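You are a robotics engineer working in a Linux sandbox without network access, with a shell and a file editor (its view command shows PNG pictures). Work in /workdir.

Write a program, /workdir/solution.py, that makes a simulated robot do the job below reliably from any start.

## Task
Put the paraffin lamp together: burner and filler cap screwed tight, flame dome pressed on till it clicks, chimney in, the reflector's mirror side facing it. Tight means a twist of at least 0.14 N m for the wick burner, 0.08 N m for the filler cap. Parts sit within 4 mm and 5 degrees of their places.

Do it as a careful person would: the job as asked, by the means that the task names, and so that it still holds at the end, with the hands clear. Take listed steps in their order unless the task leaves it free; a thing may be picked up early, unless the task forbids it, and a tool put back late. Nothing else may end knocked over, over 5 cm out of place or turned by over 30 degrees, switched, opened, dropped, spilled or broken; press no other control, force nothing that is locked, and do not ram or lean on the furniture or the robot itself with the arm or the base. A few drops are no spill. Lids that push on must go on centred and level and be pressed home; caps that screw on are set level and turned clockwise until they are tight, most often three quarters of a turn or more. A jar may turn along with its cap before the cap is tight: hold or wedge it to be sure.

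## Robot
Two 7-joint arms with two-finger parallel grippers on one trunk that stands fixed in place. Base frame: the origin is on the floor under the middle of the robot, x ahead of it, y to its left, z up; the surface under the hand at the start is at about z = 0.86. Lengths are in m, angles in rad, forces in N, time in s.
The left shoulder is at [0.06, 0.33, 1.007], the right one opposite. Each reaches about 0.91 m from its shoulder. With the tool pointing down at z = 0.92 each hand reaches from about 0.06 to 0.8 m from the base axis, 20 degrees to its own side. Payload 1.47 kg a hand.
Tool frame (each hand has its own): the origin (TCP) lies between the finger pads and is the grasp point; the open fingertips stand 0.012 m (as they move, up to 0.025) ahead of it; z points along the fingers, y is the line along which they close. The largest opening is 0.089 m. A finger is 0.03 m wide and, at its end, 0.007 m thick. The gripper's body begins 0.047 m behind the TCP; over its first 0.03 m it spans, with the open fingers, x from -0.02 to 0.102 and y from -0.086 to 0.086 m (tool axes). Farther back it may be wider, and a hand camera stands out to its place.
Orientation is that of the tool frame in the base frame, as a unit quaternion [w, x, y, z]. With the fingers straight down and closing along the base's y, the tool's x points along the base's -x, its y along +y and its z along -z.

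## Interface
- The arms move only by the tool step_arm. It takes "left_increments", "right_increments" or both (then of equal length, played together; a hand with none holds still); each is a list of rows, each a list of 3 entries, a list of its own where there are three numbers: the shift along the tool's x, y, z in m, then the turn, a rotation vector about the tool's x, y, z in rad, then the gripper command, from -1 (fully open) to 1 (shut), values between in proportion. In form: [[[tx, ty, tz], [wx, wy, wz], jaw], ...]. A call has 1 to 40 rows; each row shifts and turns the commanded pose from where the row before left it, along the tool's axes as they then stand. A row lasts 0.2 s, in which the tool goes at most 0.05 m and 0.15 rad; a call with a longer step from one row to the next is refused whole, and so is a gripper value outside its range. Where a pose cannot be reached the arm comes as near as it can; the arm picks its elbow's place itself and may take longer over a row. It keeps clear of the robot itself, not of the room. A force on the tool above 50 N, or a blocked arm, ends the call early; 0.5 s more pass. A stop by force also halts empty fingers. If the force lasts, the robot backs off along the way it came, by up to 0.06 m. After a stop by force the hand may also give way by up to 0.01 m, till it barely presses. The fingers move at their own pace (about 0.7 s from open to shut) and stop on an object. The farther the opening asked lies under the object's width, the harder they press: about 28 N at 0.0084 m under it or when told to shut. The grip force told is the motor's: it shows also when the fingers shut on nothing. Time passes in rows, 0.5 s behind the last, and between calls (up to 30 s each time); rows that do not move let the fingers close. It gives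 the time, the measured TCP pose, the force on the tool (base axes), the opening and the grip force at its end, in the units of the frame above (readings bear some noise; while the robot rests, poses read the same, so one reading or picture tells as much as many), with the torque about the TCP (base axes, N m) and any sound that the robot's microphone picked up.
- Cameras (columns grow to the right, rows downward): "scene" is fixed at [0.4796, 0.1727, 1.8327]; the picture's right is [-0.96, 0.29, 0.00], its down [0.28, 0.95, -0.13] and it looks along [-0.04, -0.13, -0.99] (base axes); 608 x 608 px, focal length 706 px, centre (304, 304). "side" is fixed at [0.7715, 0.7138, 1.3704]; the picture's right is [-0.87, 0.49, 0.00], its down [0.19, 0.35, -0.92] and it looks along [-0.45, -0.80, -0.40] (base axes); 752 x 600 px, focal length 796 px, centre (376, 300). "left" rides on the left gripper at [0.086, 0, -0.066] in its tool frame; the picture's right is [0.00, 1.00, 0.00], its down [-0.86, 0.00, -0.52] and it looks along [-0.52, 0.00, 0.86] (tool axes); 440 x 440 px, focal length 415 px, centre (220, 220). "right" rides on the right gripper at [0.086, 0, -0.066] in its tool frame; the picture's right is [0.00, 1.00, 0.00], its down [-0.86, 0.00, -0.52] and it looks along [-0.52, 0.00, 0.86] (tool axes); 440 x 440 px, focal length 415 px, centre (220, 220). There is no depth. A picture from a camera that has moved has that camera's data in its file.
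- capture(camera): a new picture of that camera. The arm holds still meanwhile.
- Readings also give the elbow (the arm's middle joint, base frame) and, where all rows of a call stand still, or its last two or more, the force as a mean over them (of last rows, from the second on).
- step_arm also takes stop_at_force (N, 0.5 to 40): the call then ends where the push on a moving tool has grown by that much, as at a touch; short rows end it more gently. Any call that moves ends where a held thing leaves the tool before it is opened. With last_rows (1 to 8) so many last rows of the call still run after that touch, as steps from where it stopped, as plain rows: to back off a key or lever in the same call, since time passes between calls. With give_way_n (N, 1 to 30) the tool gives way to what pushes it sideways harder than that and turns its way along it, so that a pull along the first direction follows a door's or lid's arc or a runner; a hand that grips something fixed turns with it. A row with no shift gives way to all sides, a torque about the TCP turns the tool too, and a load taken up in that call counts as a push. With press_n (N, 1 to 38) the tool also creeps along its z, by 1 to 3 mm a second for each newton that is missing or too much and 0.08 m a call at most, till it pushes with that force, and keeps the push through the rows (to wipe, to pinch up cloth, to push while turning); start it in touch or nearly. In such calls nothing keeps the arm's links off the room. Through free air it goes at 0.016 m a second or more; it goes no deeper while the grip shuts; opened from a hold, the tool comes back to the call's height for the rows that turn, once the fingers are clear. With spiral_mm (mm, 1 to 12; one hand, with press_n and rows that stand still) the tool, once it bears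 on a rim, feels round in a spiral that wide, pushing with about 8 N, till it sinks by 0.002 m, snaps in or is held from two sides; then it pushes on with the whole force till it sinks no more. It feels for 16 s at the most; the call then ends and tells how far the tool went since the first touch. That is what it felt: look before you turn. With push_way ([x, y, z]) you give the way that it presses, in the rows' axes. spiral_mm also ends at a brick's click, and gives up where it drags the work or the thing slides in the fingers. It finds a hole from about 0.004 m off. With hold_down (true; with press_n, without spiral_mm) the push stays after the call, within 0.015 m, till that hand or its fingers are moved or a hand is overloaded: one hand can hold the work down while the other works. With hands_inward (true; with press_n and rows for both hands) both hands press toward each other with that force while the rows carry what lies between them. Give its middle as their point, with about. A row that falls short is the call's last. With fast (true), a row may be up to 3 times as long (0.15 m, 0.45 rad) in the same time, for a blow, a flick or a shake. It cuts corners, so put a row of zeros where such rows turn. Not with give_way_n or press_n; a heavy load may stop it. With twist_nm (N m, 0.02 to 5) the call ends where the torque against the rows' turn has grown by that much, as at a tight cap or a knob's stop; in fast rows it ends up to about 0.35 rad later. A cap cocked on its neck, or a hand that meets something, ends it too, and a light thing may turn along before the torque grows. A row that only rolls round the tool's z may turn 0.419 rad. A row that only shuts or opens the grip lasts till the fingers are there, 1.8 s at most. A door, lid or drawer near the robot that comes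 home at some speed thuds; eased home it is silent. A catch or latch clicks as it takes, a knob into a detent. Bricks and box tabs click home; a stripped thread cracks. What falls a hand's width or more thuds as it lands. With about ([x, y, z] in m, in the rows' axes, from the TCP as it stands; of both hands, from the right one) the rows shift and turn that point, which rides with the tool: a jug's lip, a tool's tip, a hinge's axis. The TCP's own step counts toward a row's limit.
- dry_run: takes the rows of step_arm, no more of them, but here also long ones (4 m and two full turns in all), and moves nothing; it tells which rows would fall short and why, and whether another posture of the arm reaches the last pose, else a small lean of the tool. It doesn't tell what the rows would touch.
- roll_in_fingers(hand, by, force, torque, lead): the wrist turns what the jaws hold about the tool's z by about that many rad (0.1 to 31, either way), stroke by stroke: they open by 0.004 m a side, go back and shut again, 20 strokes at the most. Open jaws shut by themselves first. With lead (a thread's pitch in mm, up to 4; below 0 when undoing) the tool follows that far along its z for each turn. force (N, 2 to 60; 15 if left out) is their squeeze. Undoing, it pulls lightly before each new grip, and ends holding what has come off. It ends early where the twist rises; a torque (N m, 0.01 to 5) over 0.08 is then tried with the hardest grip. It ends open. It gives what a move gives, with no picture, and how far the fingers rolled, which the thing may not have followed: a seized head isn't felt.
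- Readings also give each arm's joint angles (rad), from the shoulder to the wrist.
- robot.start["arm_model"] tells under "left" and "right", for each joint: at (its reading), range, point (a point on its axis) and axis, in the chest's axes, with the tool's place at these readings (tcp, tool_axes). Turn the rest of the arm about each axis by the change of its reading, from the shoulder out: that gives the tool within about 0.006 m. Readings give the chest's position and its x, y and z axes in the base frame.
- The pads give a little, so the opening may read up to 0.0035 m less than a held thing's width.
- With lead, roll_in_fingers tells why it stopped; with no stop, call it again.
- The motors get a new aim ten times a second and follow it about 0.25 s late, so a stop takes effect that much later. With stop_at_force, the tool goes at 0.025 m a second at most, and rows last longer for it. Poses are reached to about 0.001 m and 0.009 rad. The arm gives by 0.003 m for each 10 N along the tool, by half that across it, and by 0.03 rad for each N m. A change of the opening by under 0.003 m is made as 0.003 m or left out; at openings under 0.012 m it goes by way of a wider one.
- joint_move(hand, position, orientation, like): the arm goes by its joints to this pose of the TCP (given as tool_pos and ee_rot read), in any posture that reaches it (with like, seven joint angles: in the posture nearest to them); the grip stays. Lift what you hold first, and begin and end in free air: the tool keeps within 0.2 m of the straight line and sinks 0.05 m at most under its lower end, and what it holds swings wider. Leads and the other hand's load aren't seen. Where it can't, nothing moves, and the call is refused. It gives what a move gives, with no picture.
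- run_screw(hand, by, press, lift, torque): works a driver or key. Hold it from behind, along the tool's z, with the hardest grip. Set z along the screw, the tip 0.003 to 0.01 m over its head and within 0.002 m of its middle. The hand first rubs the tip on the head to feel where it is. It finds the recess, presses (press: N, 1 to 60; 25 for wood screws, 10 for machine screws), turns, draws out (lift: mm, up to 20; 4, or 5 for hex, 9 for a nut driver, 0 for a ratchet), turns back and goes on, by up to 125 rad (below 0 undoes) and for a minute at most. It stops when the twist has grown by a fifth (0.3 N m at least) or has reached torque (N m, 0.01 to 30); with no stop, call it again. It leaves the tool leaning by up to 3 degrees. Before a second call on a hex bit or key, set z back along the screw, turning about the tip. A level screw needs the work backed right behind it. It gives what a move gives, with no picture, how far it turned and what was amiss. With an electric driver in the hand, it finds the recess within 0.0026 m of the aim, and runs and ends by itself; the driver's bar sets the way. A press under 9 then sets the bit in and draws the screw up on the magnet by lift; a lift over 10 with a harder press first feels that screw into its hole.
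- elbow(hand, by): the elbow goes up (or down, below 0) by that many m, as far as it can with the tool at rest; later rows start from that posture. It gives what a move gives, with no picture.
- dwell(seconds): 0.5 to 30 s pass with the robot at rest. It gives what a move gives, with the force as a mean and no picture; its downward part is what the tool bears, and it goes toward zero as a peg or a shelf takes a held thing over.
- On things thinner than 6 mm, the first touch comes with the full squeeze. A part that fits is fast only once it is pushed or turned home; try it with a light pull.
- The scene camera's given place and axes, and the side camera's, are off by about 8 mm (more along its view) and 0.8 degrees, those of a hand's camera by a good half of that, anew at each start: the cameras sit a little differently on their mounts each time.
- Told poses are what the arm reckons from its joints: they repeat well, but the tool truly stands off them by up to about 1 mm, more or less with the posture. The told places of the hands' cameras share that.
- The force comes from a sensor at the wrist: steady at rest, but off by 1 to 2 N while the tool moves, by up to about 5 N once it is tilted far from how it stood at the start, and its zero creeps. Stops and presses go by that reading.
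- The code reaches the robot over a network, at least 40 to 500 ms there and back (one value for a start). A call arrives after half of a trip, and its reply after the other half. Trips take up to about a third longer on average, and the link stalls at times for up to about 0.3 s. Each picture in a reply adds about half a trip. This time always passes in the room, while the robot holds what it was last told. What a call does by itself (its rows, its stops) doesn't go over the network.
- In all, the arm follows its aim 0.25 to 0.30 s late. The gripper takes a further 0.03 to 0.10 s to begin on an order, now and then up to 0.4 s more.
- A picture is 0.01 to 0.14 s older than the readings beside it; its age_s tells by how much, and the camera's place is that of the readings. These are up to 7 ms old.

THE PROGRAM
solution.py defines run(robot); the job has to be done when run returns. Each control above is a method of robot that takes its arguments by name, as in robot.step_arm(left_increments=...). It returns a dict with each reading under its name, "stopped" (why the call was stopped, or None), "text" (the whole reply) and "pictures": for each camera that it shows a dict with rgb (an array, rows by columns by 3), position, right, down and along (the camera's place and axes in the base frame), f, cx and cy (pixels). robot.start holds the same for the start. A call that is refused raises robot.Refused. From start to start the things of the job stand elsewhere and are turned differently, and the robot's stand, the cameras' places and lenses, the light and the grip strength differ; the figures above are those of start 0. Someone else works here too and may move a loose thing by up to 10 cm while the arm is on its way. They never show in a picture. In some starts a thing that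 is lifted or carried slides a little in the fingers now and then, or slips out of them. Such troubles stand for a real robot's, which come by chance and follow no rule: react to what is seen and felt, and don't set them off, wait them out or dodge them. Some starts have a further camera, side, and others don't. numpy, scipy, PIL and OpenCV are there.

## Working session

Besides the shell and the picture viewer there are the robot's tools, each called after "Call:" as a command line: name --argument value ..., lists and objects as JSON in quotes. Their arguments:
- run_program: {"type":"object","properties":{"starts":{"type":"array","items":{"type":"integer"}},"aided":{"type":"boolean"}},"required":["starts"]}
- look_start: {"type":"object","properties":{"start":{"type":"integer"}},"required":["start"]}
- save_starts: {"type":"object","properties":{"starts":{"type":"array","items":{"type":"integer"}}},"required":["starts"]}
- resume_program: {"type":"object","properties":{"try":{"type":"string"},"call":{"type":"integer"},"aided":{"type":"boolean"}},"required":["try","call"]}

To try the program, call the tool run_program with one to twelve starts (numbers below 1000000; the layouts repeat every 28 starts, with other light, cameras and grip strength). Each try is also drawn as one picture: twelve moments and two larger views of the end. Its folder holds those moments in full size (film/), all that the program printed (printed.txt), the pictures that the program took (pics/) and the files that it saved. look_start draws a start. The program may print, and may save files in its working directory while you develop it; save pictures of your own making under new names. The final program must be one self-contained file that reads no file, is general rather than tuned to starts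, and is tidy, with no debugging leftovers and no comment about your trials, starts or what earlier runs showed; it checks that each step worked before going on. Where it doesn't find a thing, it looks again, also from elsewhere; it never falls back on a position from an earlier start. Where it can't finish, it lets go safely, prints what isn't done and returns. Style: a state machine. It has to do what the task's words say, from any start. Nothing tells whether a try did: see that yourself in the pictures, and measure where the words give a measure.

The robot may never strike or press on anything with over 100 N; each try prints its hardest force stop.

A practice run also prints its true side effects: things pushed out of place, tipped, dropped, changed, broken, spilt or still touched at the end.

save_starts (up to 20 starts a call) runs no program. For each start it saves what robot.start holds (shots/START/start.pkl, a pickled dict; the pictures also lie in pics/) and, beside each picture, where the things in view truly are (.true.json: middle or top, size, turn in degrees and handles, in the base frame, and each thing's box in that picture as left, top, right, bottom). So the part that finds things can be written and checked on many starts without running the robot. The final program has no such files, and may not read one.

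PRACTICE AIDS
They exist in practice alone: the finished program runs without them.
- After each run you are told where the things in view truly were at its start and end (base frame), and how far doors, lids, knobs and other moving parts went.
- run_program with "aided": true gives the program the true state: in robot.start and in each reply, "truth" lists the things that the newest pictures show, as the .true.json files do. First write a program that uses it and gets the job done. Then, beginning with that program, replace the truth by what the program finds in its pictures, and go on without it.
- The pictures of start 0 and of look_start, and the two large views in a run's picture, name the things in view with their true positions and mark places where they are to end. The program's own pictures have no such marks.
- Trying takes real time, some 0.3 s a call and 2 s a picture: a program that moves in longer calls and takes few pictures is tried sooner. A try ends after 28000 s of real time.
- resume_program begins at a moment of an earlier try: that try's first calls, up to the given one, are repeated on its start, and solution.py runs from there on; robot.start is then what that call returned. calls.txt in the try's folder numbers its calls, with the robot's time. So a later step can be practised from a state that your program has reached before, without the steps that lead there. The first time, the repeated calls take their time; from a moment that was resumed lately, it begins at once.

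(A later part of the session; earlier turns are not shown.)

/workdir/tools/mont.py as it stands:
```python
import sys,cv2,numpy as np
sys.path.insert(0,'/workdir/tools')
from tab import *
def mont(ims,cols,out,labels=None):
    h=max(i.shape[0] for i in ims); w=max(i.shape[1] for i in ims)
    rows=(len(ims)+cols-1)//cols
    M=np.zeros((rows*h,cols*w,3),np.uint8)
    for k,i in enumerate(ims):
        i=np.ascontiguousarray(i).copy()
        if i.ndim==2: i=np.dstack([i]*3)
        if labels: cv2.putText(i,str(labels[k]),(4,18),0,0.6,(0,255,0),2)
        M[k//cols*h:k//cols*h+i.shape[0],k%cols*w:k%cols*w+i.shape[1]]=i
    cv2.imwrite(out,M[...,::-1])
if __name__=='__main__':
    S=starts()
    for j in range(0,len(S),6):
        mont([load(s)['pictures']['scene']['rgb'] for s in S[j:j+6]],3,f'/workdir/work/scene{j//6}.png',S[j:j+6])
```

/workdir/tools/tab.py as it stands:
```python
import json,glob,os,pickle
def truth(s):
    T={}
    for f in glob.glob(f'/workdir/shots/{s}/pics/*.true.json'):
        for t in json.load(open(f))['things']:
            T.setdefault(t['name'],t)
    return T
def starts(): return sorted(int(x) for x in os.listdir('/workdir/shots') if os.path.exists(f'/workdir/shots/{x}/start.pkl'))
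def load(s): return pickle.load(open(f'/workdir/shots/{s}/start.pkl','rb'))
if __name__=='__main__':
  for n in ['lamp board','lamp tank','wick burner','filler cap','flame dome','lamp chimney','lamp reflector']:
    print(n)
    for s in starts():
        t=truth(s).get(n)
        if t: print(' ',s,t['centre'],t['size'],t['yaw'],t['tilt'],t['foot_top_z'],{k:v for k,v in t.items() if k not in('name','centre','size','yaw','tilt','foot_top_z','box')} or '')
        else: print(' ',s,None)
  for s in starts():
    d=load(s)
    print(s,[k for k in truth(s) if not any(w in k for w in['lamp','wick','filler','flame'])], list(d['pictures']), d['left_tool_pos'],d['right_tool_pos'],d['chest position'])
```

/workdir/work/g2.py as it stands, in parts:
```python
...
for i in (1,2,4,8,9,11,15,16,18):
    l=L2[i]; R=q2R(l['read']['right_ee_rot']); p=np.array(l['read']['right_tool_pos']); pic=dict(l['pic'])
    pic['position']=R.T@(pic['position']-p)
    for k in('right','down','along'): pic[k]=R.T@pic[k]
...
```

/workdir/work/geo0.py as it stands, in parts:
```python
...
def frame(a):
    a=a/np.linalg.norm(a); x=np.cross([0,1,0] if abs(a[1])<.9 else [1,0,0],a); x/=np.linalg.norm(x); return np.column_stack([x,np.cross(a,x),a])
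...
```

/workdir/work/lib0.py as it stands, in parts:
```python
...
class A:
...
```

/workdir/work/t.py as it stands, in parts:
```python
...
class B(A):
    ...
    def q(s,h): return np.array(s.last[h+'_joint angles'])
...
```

View /workdir/work/m.png

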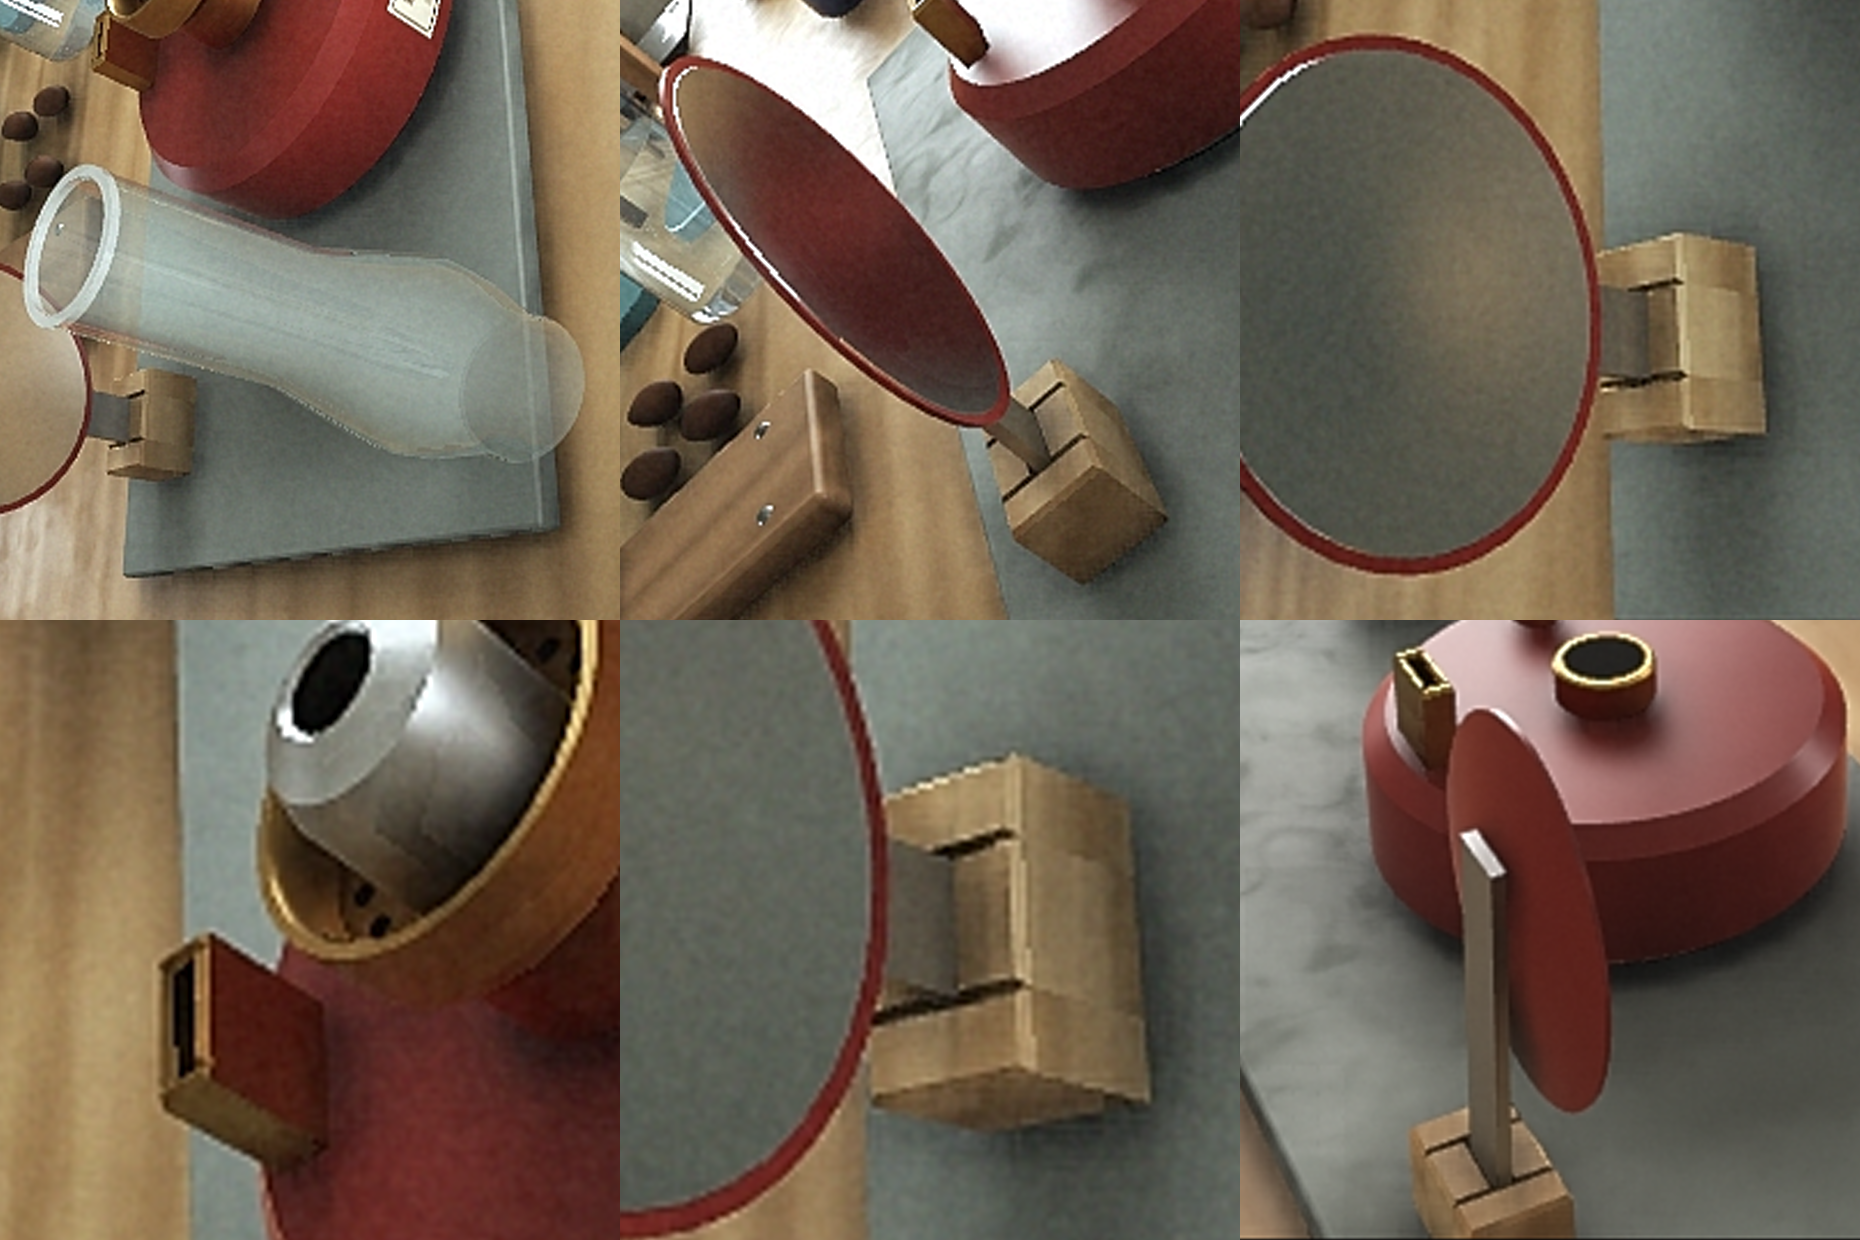

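View /workdir/work/m2.png

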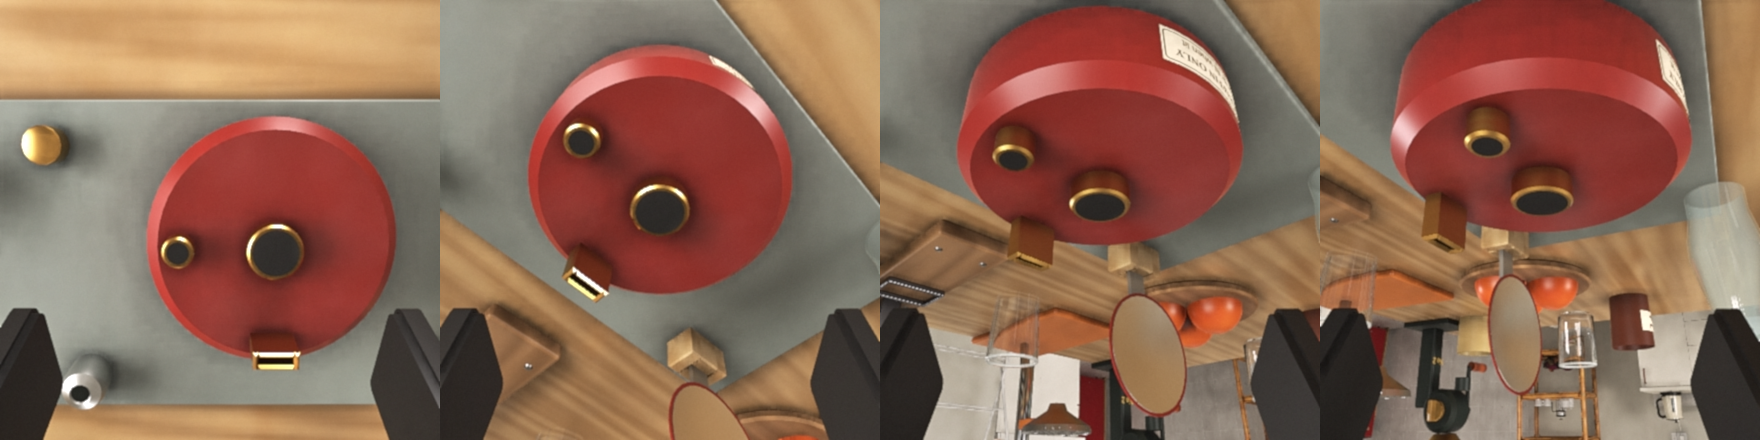

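```bash
cd /workdir; python - <<'E'
import sys,pickle; sys.path.insert(0,'tools')
from mont import *
from scipy.spatial.transform import Rotation as Rot
L=pickle.load(open('runs/006_start2/log.pkl','rb'))
print([(i,l['tag'],l['cam']) for i,l in enumerate(L)])
mont([l['pic']['rgb'][:440,:440] for l in L[:8]],4,'work/m.png')
D=pickle.load(open('runs/010_start27/data.pkl','rb'))
for d in D[:45]:
    o=d['o'];h=d['h']; q=o[h+'_ee_rot']; R=Rot.from_quat([q[1],q[2],q[3],q[0]]).as_matrix()
    print(o['time_s'],h[0],np.round(d['aim'][0],4),np.round((np.array(o[h+'_tool_pos'])-d['aim'][0])*1000,1),np.round(Rot.from_matrix(R@d['aim'][1].T).as_rotvec()*1000),np.round(o[h+'_joint angles'],2),o[h+'_wrist_force'],bool(o['stopped']))
E
```

```text
[(0, 'open', 'left'), (1, '0.044', 'left'), (2, '0.044', 'right'), (3, '0.0272', 'left'), (4, '0.0272', 'right'), (5, '0.0', 'left'), (6, '0.0', 'right'), (7, 'open', 'left'), (8, '0.0444', 'left'), (9, '0.0444', 'right'), (10, '0.0265', 'left'), (11, '0.0265', 'right'), (12, '0.0', 'left'), (13, '0.0', 'right'), (14, 'open', 'left'), (15, '', 'scene'), (16, '', 'side')]Traceback (most recent call last):
  File "<stdin>", line 7, in <module>
FileNotFoundError: [Errno 2] No such file or directory: 'runs/010_start27/data.pkl'
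```

View /workdir/work/m.png

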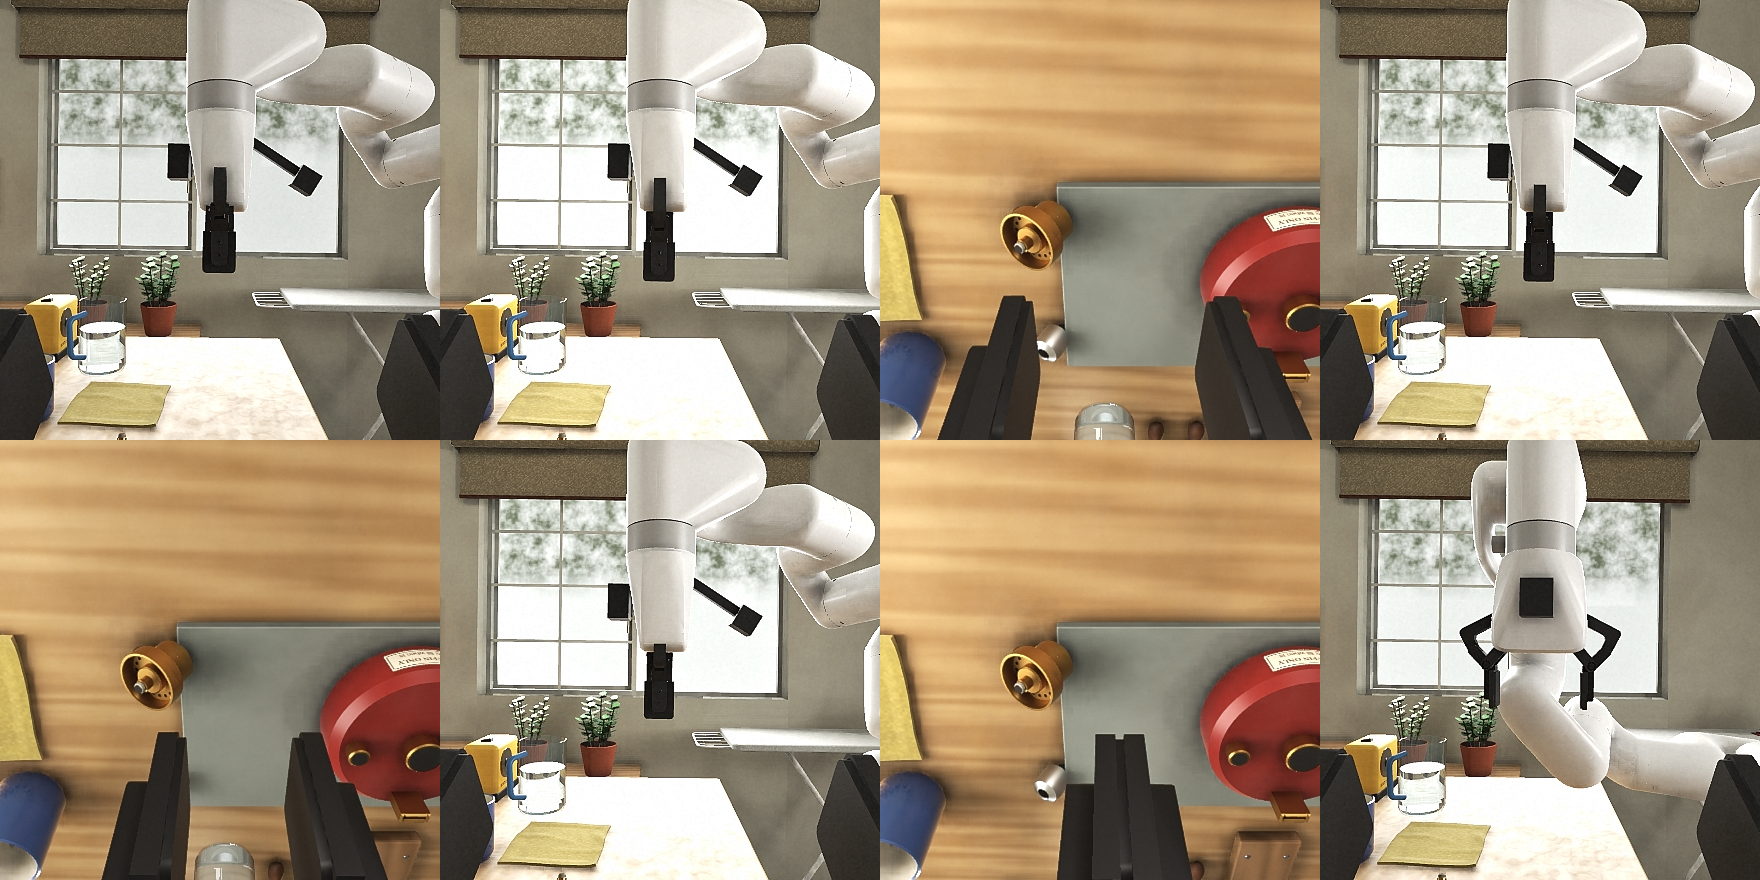

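```bash
cd /workdir; mkdir -p src; cat > src/10_geometry.py <<'E'
import itertools

import cv2
import numpy as np
from numpy.linalg import inv, norm
from scipy.spatial.transform import Rotation

MM = 0.001
TABLE = 0.86
UP = np.array([0.0, 0.0, 1.0])
HANDS = ("left", "right")


# --------------------------------------------------------------------------
# Poses: 4 x 4 matrices, alone or stacked
# --------------------------------------------------------------------------

def shift(*offset):
    pose = np.eye(4)
    pose[:3, 3] = np.ravel(offset)
    return pose


def turn(*vector):
    pose = np.eye(4)
    pose[:3, :3] = Rotation.from_rotvec(np.ravel(vector)).as_matrix()
    return pose


def yaw(angle):
    return turn(0, 0, angle)


def pitch(angle):
    return turn(0, angle, 0)


def circle(count):
    return np.arange(count) * 2 * np.pi / count


def carry(pose, points):
    return points @ pose[..., :3, :3].swapaxes(-1, -2) + pose[..., None, :3, 3]


def rotation_vector(pose):
    return Rotation.from_matrix(pose[..., :3, :3]).as_rotvec()


def unit(vectors):
    return vectors / (norm(vectors, axis=-1, keepdims=True) + 1e-12)


def angle_between(a, b):
    return np.arccos(np.clip(unit(a) @ unit(b), -1, 1))


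def swing(a, b):
    """The smallest turn that takes direction a to direction b."""
    return turn(unit(np.cross(a, b) + [1e-9, 0, 0]) * angle_between(a, b))


def between(a, b, share):
    """The pose at this share of the straight way from a to b."""
    pose = a @ turn(share * rotation_vector(inv(a) @ b))
    pose[:3, 3] += share * (b[:3, 3] - a[:3, 3])
    return pose


def spread(a, b, spacing):
    """Evenly spaced points between two points."""
    count = max(1, round(norm(b - a) / spacing))
    return a + np.outer((np.arange(count) + 0.5) / count, b - a)


# --------------------------------------------------------------------------
# Bodies: they tell distances, surface points and the edges that a camera sees
# --------------------------------------------------------------------------

class Lathe:
    """A turned body, given by its section as (radius, height) corners in mm."""
    CELL, BORDER = 0.25 * MM, 50 * MM

    def __init__(self, section, rims=(), flanks=(), at=np.eye(4)):
        self.section = np.array(section) * MM
        self.rims, self.flanks, self.at, self.back = rims, flanks, at, inv(at)
        self.corner = np.array([0, self.section[:, 1].min() - self.BORDER])
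        width, height = ((self.section.max(0) + self.BORDER - self.corner) / self.CELL).astype(int)
        inside = np.zeros((height, width), np.uint8)
        cv2.fillPoly(inside, [np.round((self.section - self.corner) / self.CELL).astype(np.int32)], 1)
        self.field = self.CELL * (cv2.distanceTransform(1 - inside, cv2.DIST_L2, 0)
                                  - cv2.distanceTransform(inside, cv2.DIST_L2, 0) + inside)

    def distance(self, points):
        local = carry(self.back, points)
        column = np.hypot(local[..., 0], local[..., 1]) / self.CELL
        row = (local[..., 2] - self.corner[1]) / self.CELL
        i = np.clip(row + 0.5, 0, self.field.shape[0] - 1).astype(int)
        j = np.minimum(column + 0.5, self.field.shape[1] - 1).astype(int)
        return self.field[i, j] + self.CELL * np.maximum(np.hypot(row - i, column - j) - 1, 0)

    def ring(self, radius, height, spacing):
        angles = circle(max(8, int(2 * np.pi * radius / spacing)))
        cos, sin = np.cos(angles), np.sin(angles)
        return np.c_[radius * cos, radius * sin, height + 0 * cos], np.c_[-sin, cos, 0 * cos]

    def surface(self, spacing):
        sides = zip(self.section, self.section[1:])
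        corners = [self.section] + [spread(a, b, spacing) for a, b in sides if norm(b - a) > spacing]
        return carry(self.at, np.vstack([self.ring(*c, spacing)[0] for c in np.vstack(corners)]))

    def edges(self, eye, spacing):
        eye = carry(self.back, eye)[0]
        found = [self.ring(*self.section[i], spacing) for i in self.rims]
        for i in self.flanks:
            (r0, z0), (r1, z1) = self.section[i:i + 2]
            cosine = (r0 + (r1 - r0) * (eye[2] - z0) / (z1 - z0)) / (np.hypot(*eye[:2]) + 1e-9)
            for side in (-1, 1) if abs(cosine) < 1 else ():
                angle = np.arctan2(eye[1], eye[0]) + side * np.arccos(cosine)
                way = np.array([np.cos(angle), np.sin(angle), 0])
                found.append(line_edge(r0 * way + z0 * UP, r1 * way + z1 * UP, spacing))
        return join_edges(found, self.at)


class Block:
    """A box, given by its ranges along x, y and z in mm."""

    def __init__(self, x, y, z, at=np.eye(4), lines=None):
        self.ranges = np.sort([x, y, z]) * MM
        self.middle, self.half = self.ranges.mean(1), np.ptp(self.ranges, axis=1) / 2
        self.at, self.back = at, inv(at)
        corners = np.array(list(itertools.product(*self.ranges)))
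        self.lines = [(a, b) for a, b in itertools.combinations(corners, 2)
                      if (a != b).sum() == 1 and (lines is None or lines(a / MM, b / MM))]

    def distance(self, points):
        beyond = np.abs(carry(self.back, points) - self.middle) - self.half
        x, y, z = np.moveaxis(beyond, -1, 0)
        outside = np.sqrt(np.maximum(x, 0) ** 2 + np.maximum(y, 0) ** 2 + np.maximum(z, 0) ** 2)
        return outside + np.minimum(np.maximum(np.maximum(x, y), z), 0)

    def surface(self, spacing):
        axes = [np.linspace(low, high, int((high - low) / spacing) + 2) for low, high in self.ranges]
        points = np.array(list(itertools.product(*axes)))
        return carry(self.at, points[(np.abs(points - self.middle) > self.half - 1e-9).any(1)])

    def edges(self, eye, spacing):
        return join_edges([line_edge(a, b, spacing) for a, b in self.lines], self.at)


def line_edge(a, b, spacing):
    points = spread(a, b, spacing)
    return points, np.tile(unit(b - a), (len(points), 1))


def join_edges(found, pose):
    points, tangents = (np.vstack([np.zeros((0, 3))] + [edge[i] for edge in found]) for i in (0, 1))
    return carry(pose, points), tangents @ pose[:3, :3].T


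class Thing:
    """Bodies that move together. Its guards count for collisions but are not looked for."""

    def __init__(self, name, bodies, guards=(), glass=False, pose=None):
        self.name, self.bodies, self.guards, self.glass, self.pose = name, list(bodies), list(guards), glass, pose
        self.points = np.vstack([body.surface(12 * MM) for body in self.bodies + self.guards])
        self.middle = (self.points.min(0) + self.points.max(0)) / 2
        self.radius = norm(self.points - self.middle, axis=1).max()

    def centre(self, pose=None):
        return carry(self.pose if pose is None else pose, self.middle)[..., 0, :]

    def distance(self, points, pose=None, within=0.12, guards=True):
        """Distances to the thing; far points get that to its bounding sphere."""
        local = carry(inv(self.pose if pose is None else pose), points)
        result = norm(local - self.middle, axis=-1) - self.radius
        near = result < within
        if near.any():
            result[near] = np.min([b.distance(local[near]) for b in self.bodies + self.guards * guards], axis=0)
        return result

    def hides(self, points, eye, pose=None, margin=-0.2 * MM):
        """Which of the points it hides from the eye."""
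        if self.glass or not len(points):
            return np.zeros(len(points), bool)
        ways, lengths = unit(eye - points), norm(eye - points, axis=1)
        along = ((self.centre(pose) - points) * ways).sum(1)
        miss = norm(points + along[:, None] * ways - self.centre(pose), axis=1)
        chord = np.sqrt(np.maximum(self.radius ** 2 - miss ** 2, 0))
        first, last = np.maximum(along - chord, 0.8 * MM), np.minimum(along + chord, lengths - 0.03)
        hidden = last > first
        steps = first[hidden, None] + (last - first)[hidden, None] * np.linspace(0, 1, 40) ** 2
        rays = points[hidden, None] + steps[..., None] * ways[hidden, None]
        hidden[hidden] = (self.distance(rays, pose, 0, False) < margin).any(1)
        return hidden

    def edges(self, pose, eye, spacing):
        """Points and tangents of the edges that the eye sees, in the thing's own frame."""
        eye = carry(inv(pose), eye)[0]
        points, tangents = join_edges([body.edges(eye, spacing) for body in self.bodies], np.eye(4))
        seen = ~self.hides(points, eye, np.eye(4))
        return points[seen], tangents[seen]
E
cat > src/30_gripper.py <<'E'
# --------------------------------------------------------------------------
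# The robot's build
# --------------------------------------------------------------------------

OPENING = 0.0888


def fingertip(width):
    """How far the fingertips stand ahead of the TCP at this opening."""
    return np.sqrt(0.055 ** 2 - (width / 2 - 0.0089) ** 2) - 0.030


class Gripper(Thing):
    """The hand at one opening, in the tool frame."""
    made = {}

    def __init__(self, width):
        fingers, links = [], []
        for side in (np.eye(4), yaw(np.pi)):
            tip = side @ shift(0, width / 2, fingertip(width))
            fingers += [Block((-16, 16), (0, 7), (-40, 0), tip), Block((-11, 11), (6, 12), (-46, -9), tip)]
            links += [Block((-8, 8), (-7, 7), (-52, 0), tip @ shift(0, 0.008, -0.040) @ turn(0.8, 0, 0))]
        palm = [Block((-24, 24), (-48, 48), (-90, -47)), Block((-33, 33), (-42, 42), (-155, -90)),
                Block((-56, -30), (-16, 16), (-120, -80)), Block((76, 112), (-14, 14), (-99, -64)),
                Block((0, 64), (-6, 6), (-6, 6), shift(0.035, 0, -0.127) @ pitch(-0.61))]
        super().__init__("gripper", fingers + links + palm)
        groups = [(fingers, 0.012, 0.0), (links, 0.018, 0.003), (palm, 0.024, 0.005)]
        clouds = [(body.surface(spacing), pad) for bodies, spacing, pad in groups for body in bodies]
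        self.points = np.vstack([points for points, _ in clouds])
        self.pads = np.concatenate([np.full(len(points), pad) for points, pad in clouds])

    @classmethod
    def at(cls, width):
        key = round(np.clip(width, 0, OPENING) / MM)
        if key not in cls.made:
            cls.made[key] = cls(key * MM)
        return cls.made[key]
E
cat > work/t.py <<'E'
import sys,pickle; sys.path.insert(0,'/workdir/tools')
from mont import *
for f in ('10_geometry','30_gripper'): exec(open(f'/workdir/src/{f}.py').read())
L=pickle.load(open('/workdir/runs/006_start2/log.pkl','rb'))
ims=[]
for i in (0,3,7,8,10,12):
    l=L[i]; p=l['pic']; q=l['read']['right_ee_rot']; T=np.eye(4); T[:3,:3]=Rotation.from_quat([q[1],q[2],q[3],q[0]]).as_matrix(); T[:3,3]=l['read']['right_tool_pos']
    g=Gripper.at(l['read']['right_gripper_width']); C=np.array(p['position']); R=np.array([p['right'],p['down'],p['along']])
    P,_=g.edges(T,C,0.002); Q=(carry(T,P)-C)@R.T; uv=Q[:,:2]/Q[:,2:]*p['f']+219.5
    c=uv.mean(0)-[0,0]; sc=3;A=np.array([[sc,0,-(c[0]-100)*sc],[0,sc,-(c[1]-100)*sc]],float)
    im=cv2.warpAffine(p['rgb'],A,(600,600),flags=cv2.INTER_CUBIC)
    for u in uv*sc+A[:,2]: cv2.circle(im,tuple(u.round().astype(int)),1,(255,0,0),-1)
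    ims.append(im); print(len(g.points))
mont(ims,3,'/workdir/work/m.png')
D=pickle.load(open('/workdir/runs/010_start6/data.pkl','rb'))
for d in D[:32]:
    o=d['o'];h=d['h']; q=o[h+'_ee_rot']; R=Rotation.from_quat([q[1],q[2],q[3],q[0]]).as_matrix()
    print(o['time_s'],h[0],np.round(d['aim'][0],4),np.round((np.array(o[h+'_tool_pos'])-d['aim'][0])*1000,1),np.round(Rotation.from_matrix(R@d['aim'][1].T).as_rotvec()*1000),np.round(o[h+'_joint angles'],2),o[h+'_wrist_force'],bool(o['stopped']))
E
python work/t.py
```

```text
372
372
372
372
372
372
5.7 r [ 0.5103 -0.2691  0.9612] [0.1 0.5 0.2] [-4.  2.  2.] [ 1.69 -0.41 -1.41  2.08 -0.44  1.17 -2.66] [-0.1, 0.0, -0.1] False
7.6 r [ 0.5103 -0.2691  0.9112] [0.4 0.1 0.1] [-2.  0.  2.] [ 1.8  -0.4  -1.57  2.17 -0.48  1.03 -2.65] [0.0, -0.1, 0.1] False
11.1 r [ 0.5103 -0.2691  1.06  ] [-0.  -0.6 -0.1] [-2.  0.  0.] [ 1.62 -0.4  -1.25  1.85 -0.38  1.43 -2.7 ] [0.4, -0.3, -0.8] False
13.7 r [ 0.547 -0.025  1.06 ] [-0.3  0.7 -0.6] [2. 0. 2.] [ 2.94 -0.59 -1.99  1.3  -0.53  1.57 -2.27] [0.0, 0.3, -1.0] False
15.1 r [ 0.547  -0.025   1.0012] [-0.3  0.4  0. ] [4. 0. 2.] [ 2.88 -0.6  -2.    1.48 -0.55  1.41 -2.25] [0.2, 0.1, -0.5] False
17.1 r [ 0.5471 -0.0245  0.985 ] [0. 0. 0.] [0. 0. 0.] [ 2.87 -0.62 -2.    1.51 -0.57  1.38 -2.23] [0.1, 0.0, 0.3] True
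19.7 r [ 0.547 -0.025  0.985] [-0.9  0.5  0.5] [1. 4. 1.] [ 2.84 -0.66 -1.93  1.5  -0.62  1.41 -2.5 ] [-0.5, 0.5, 0.3] False
47.6 r [ 0.547  -0.025   0.9739] [-0.9  0.1  6.9] [-0.  2.  1.] [ 2.77 -1.03 -1.53  1.48 -1.03  1.66 -2.18] [-1.3, -0.6, 9.5] False
48.6 r [ 0.547  -0.025   0.9738] [-0.9  0.3  7. ] [ 2.  0. -2.] [ 2.76 -1.02 -1.54  1.48 -1.02  1.64 -2.06] [-0.8, -0.2, 9.2] False
49.6 r [ 0.547  -0.025   0.9738] [-1.1  0.5  7. ] [ 2. -0. -1.] [ 2.77 -1.   -1.56  1.48 -1.    1.63 -1.94] [-1.7, -0.9, 9.3] False
50.6 r [ 0.547  -0.025   0.9737] [-1.1  0.6  7.1] [ 2. -0.  4.] [ 2.76 -0.99 -1.57  1.48 -0.99  1.62 -1.82] [-0.6, -0.2, 9.0] False
51.6 r [ 0.547  -0.025   0.9737] [-1.1  0.7  7. ] [ 2. -0. -0.] [ 2.76 -0.97 -1.59  1.48 -0.97  1.6  -1.7 ] [-1.0, -0.4, 9.1] False
52.5 r [ 0.547  -0.025   0.9737] [-1.   0.9  7. ] [ 4. -1.  0.] [ 2.76 -0.96 -1.6   1.49 -0.96  1.59 -1.58] [-0.6, -0.3, 7.9] False
53.5 r [ 0.547  -0.025   0.9736] [-0.8  1.1  7. ] [ 1. -2. -3.] [ 2.77 -0.94 -1.62  1.49 -0.94  1.58 -1.46] [-1.4, -0.7, 7.8] False
54.4 r [ 0.547  -0.025   0.9736] [-0.7  1.1  7. ] [ 4. -1.  4.] [ 2.77 -0.93 -1.63  1.49 -0.92  1.57 -1.35] [-0.6, -0.1, 7.8] False
55.4 r [ 0.547  -0.025   0.9735] [-0.5  1.3  7.1] [ 4.  0. -0.] [ 2.77 -0.93 -1.63  1.48 -0.92  1.57 -1.22] [-0.9, -0.6, 7.0] False
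56.3 r [ 0.547  -0.025   0.9735] [-0.4  1.4  7. ] [ 2. -1.  3.] [ 2.77 -0.92 -1.65  1.49 -0.91  1.56 -1.11] [-2.2, 0.1, 7.3] False
57.2 r [ 0.547  -0.025   0.9735] [-0.4  1.4  7. ] [ 3. -2.  3.] [ 2.77 -0.9  -1.66  1.49 -0.9   1.55 -0.99] [1.5, 2.1, 6.7] False
58.3 r [ 0.547  -0.025   0.9734] [-0.2  1.5  6.9] [ 3. -2.  2.] [ 2.77 -0.88 -1.68  1.49 -0.88  1.53 -0.87] [0.6, 1.3, 6.7] False
59.3 r [ 0.547  -0.025   0.9734] [-0.1  1.5  6.9] [ 3. -2.  1.] [ 2.77 -0.87 -1.69  1.5  -0.86  1.52 -0.75] [1.0, 2.1, 7.1] False
60.2 r [ 0.547  -0.025   0.9733] [0.  1.5 6.9] [ 3. -3.  1.] [ 2.77 -0.85 -1.71  1.5  -0.84  1.51 -0.64] [1.0, 1.9, 6.7] False
61.2 r [ 0.547  -0.025   0.9733] [0.1 1.5 6.9] [ 3. -3.  4.] [ 2.78 -0.84 -1.73  1.5  -0.83  1.5  -0.52] [0.5, 1.6, 6.9] False
62.4 r [ 0.547  -0.025   0.9733] [0.2 1.5 6.8] [ 1. -4. -2.] [ 2.78 -0.82 -1.74  1.5  -0.81  1.49 -0.4 ] [0.3, 1.2, 7.1] False
63.3 r [ 0.547  -0.025   0.9732] [0.3 1.5 7. ] [ 2. -3. -4.] [ 2.78 -0.81 -1.76  1.5  -0.79  1.48 -0.28] [0.4, 1.0, 7.1] False
64.3 r [ 0.547  -0.025   0.9732] [0.4 1.4 6.9] [ 2. -3. -1.] [ 2.79 -0.79 -1.78  1.5  -0.78  1.47 -0.17] [0.2, 1.0, 7.3] False
65.3 r [ 0.547  -0.025   0.9732] [0.5 1.4 6.9] [ 5. -4.  4.] [ 2.79 -0.78 -1.79  1.5  -0.76  1.46 -0.05] [0.6, 1.2, 7.0] False
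66.2 r [ 0.547  -0.025   0.9731] [0.5 1.3 6.9] [ 3. -5.  1.] [ 2.79 -0.76 -1.81  1.51 -0.74  1.44  0.06] [2.5, 2.5, 6.3] False
67.2 r [ 0.547  -0.025   0.9731] [0.6 1.2 6.9] [ 4. -5.  7.] [ 2.8  -0.75 -1.83  1.51 -0.73  1.44  0.17] [2.7, 1.8, 6.6] False
68.2 r [ 0.547 -0.025  0.973] [0.7 1.  6.9] [ 4. -5.  6.] [ 2.8  -0.73 -1.85  1.51 -0.71  1.42  0.29] [2.9, 2.1, 6.4] False
69.1 r [ 0.547 -0.025  0.973] [0.7 1.2 6.7] [ 6. -5. 14.] [ 2.81 -0.72 -1.86  1.52 -0.69  1.42  0.4 ] [2.7, 1.8, 6.3] False
70.1 r [ 0.547 -0.025  0.973] [0.  0.3 5.7] [ 0.  0. 16.] [ 2.82 -0.7  -1.88  1.51 -0.67  1.41  0.51] [-0.8, -0.1, 5.1] False
71.2 r [ 0.547  -0.025   0.9729] [-0.6  0.1  4.9] [ 2. -2. 17.] [ 2.82 -0.69 -1.9   1.52 -0.66  1.4   0.63] [-1.1, -0.1, 4.9] False
```

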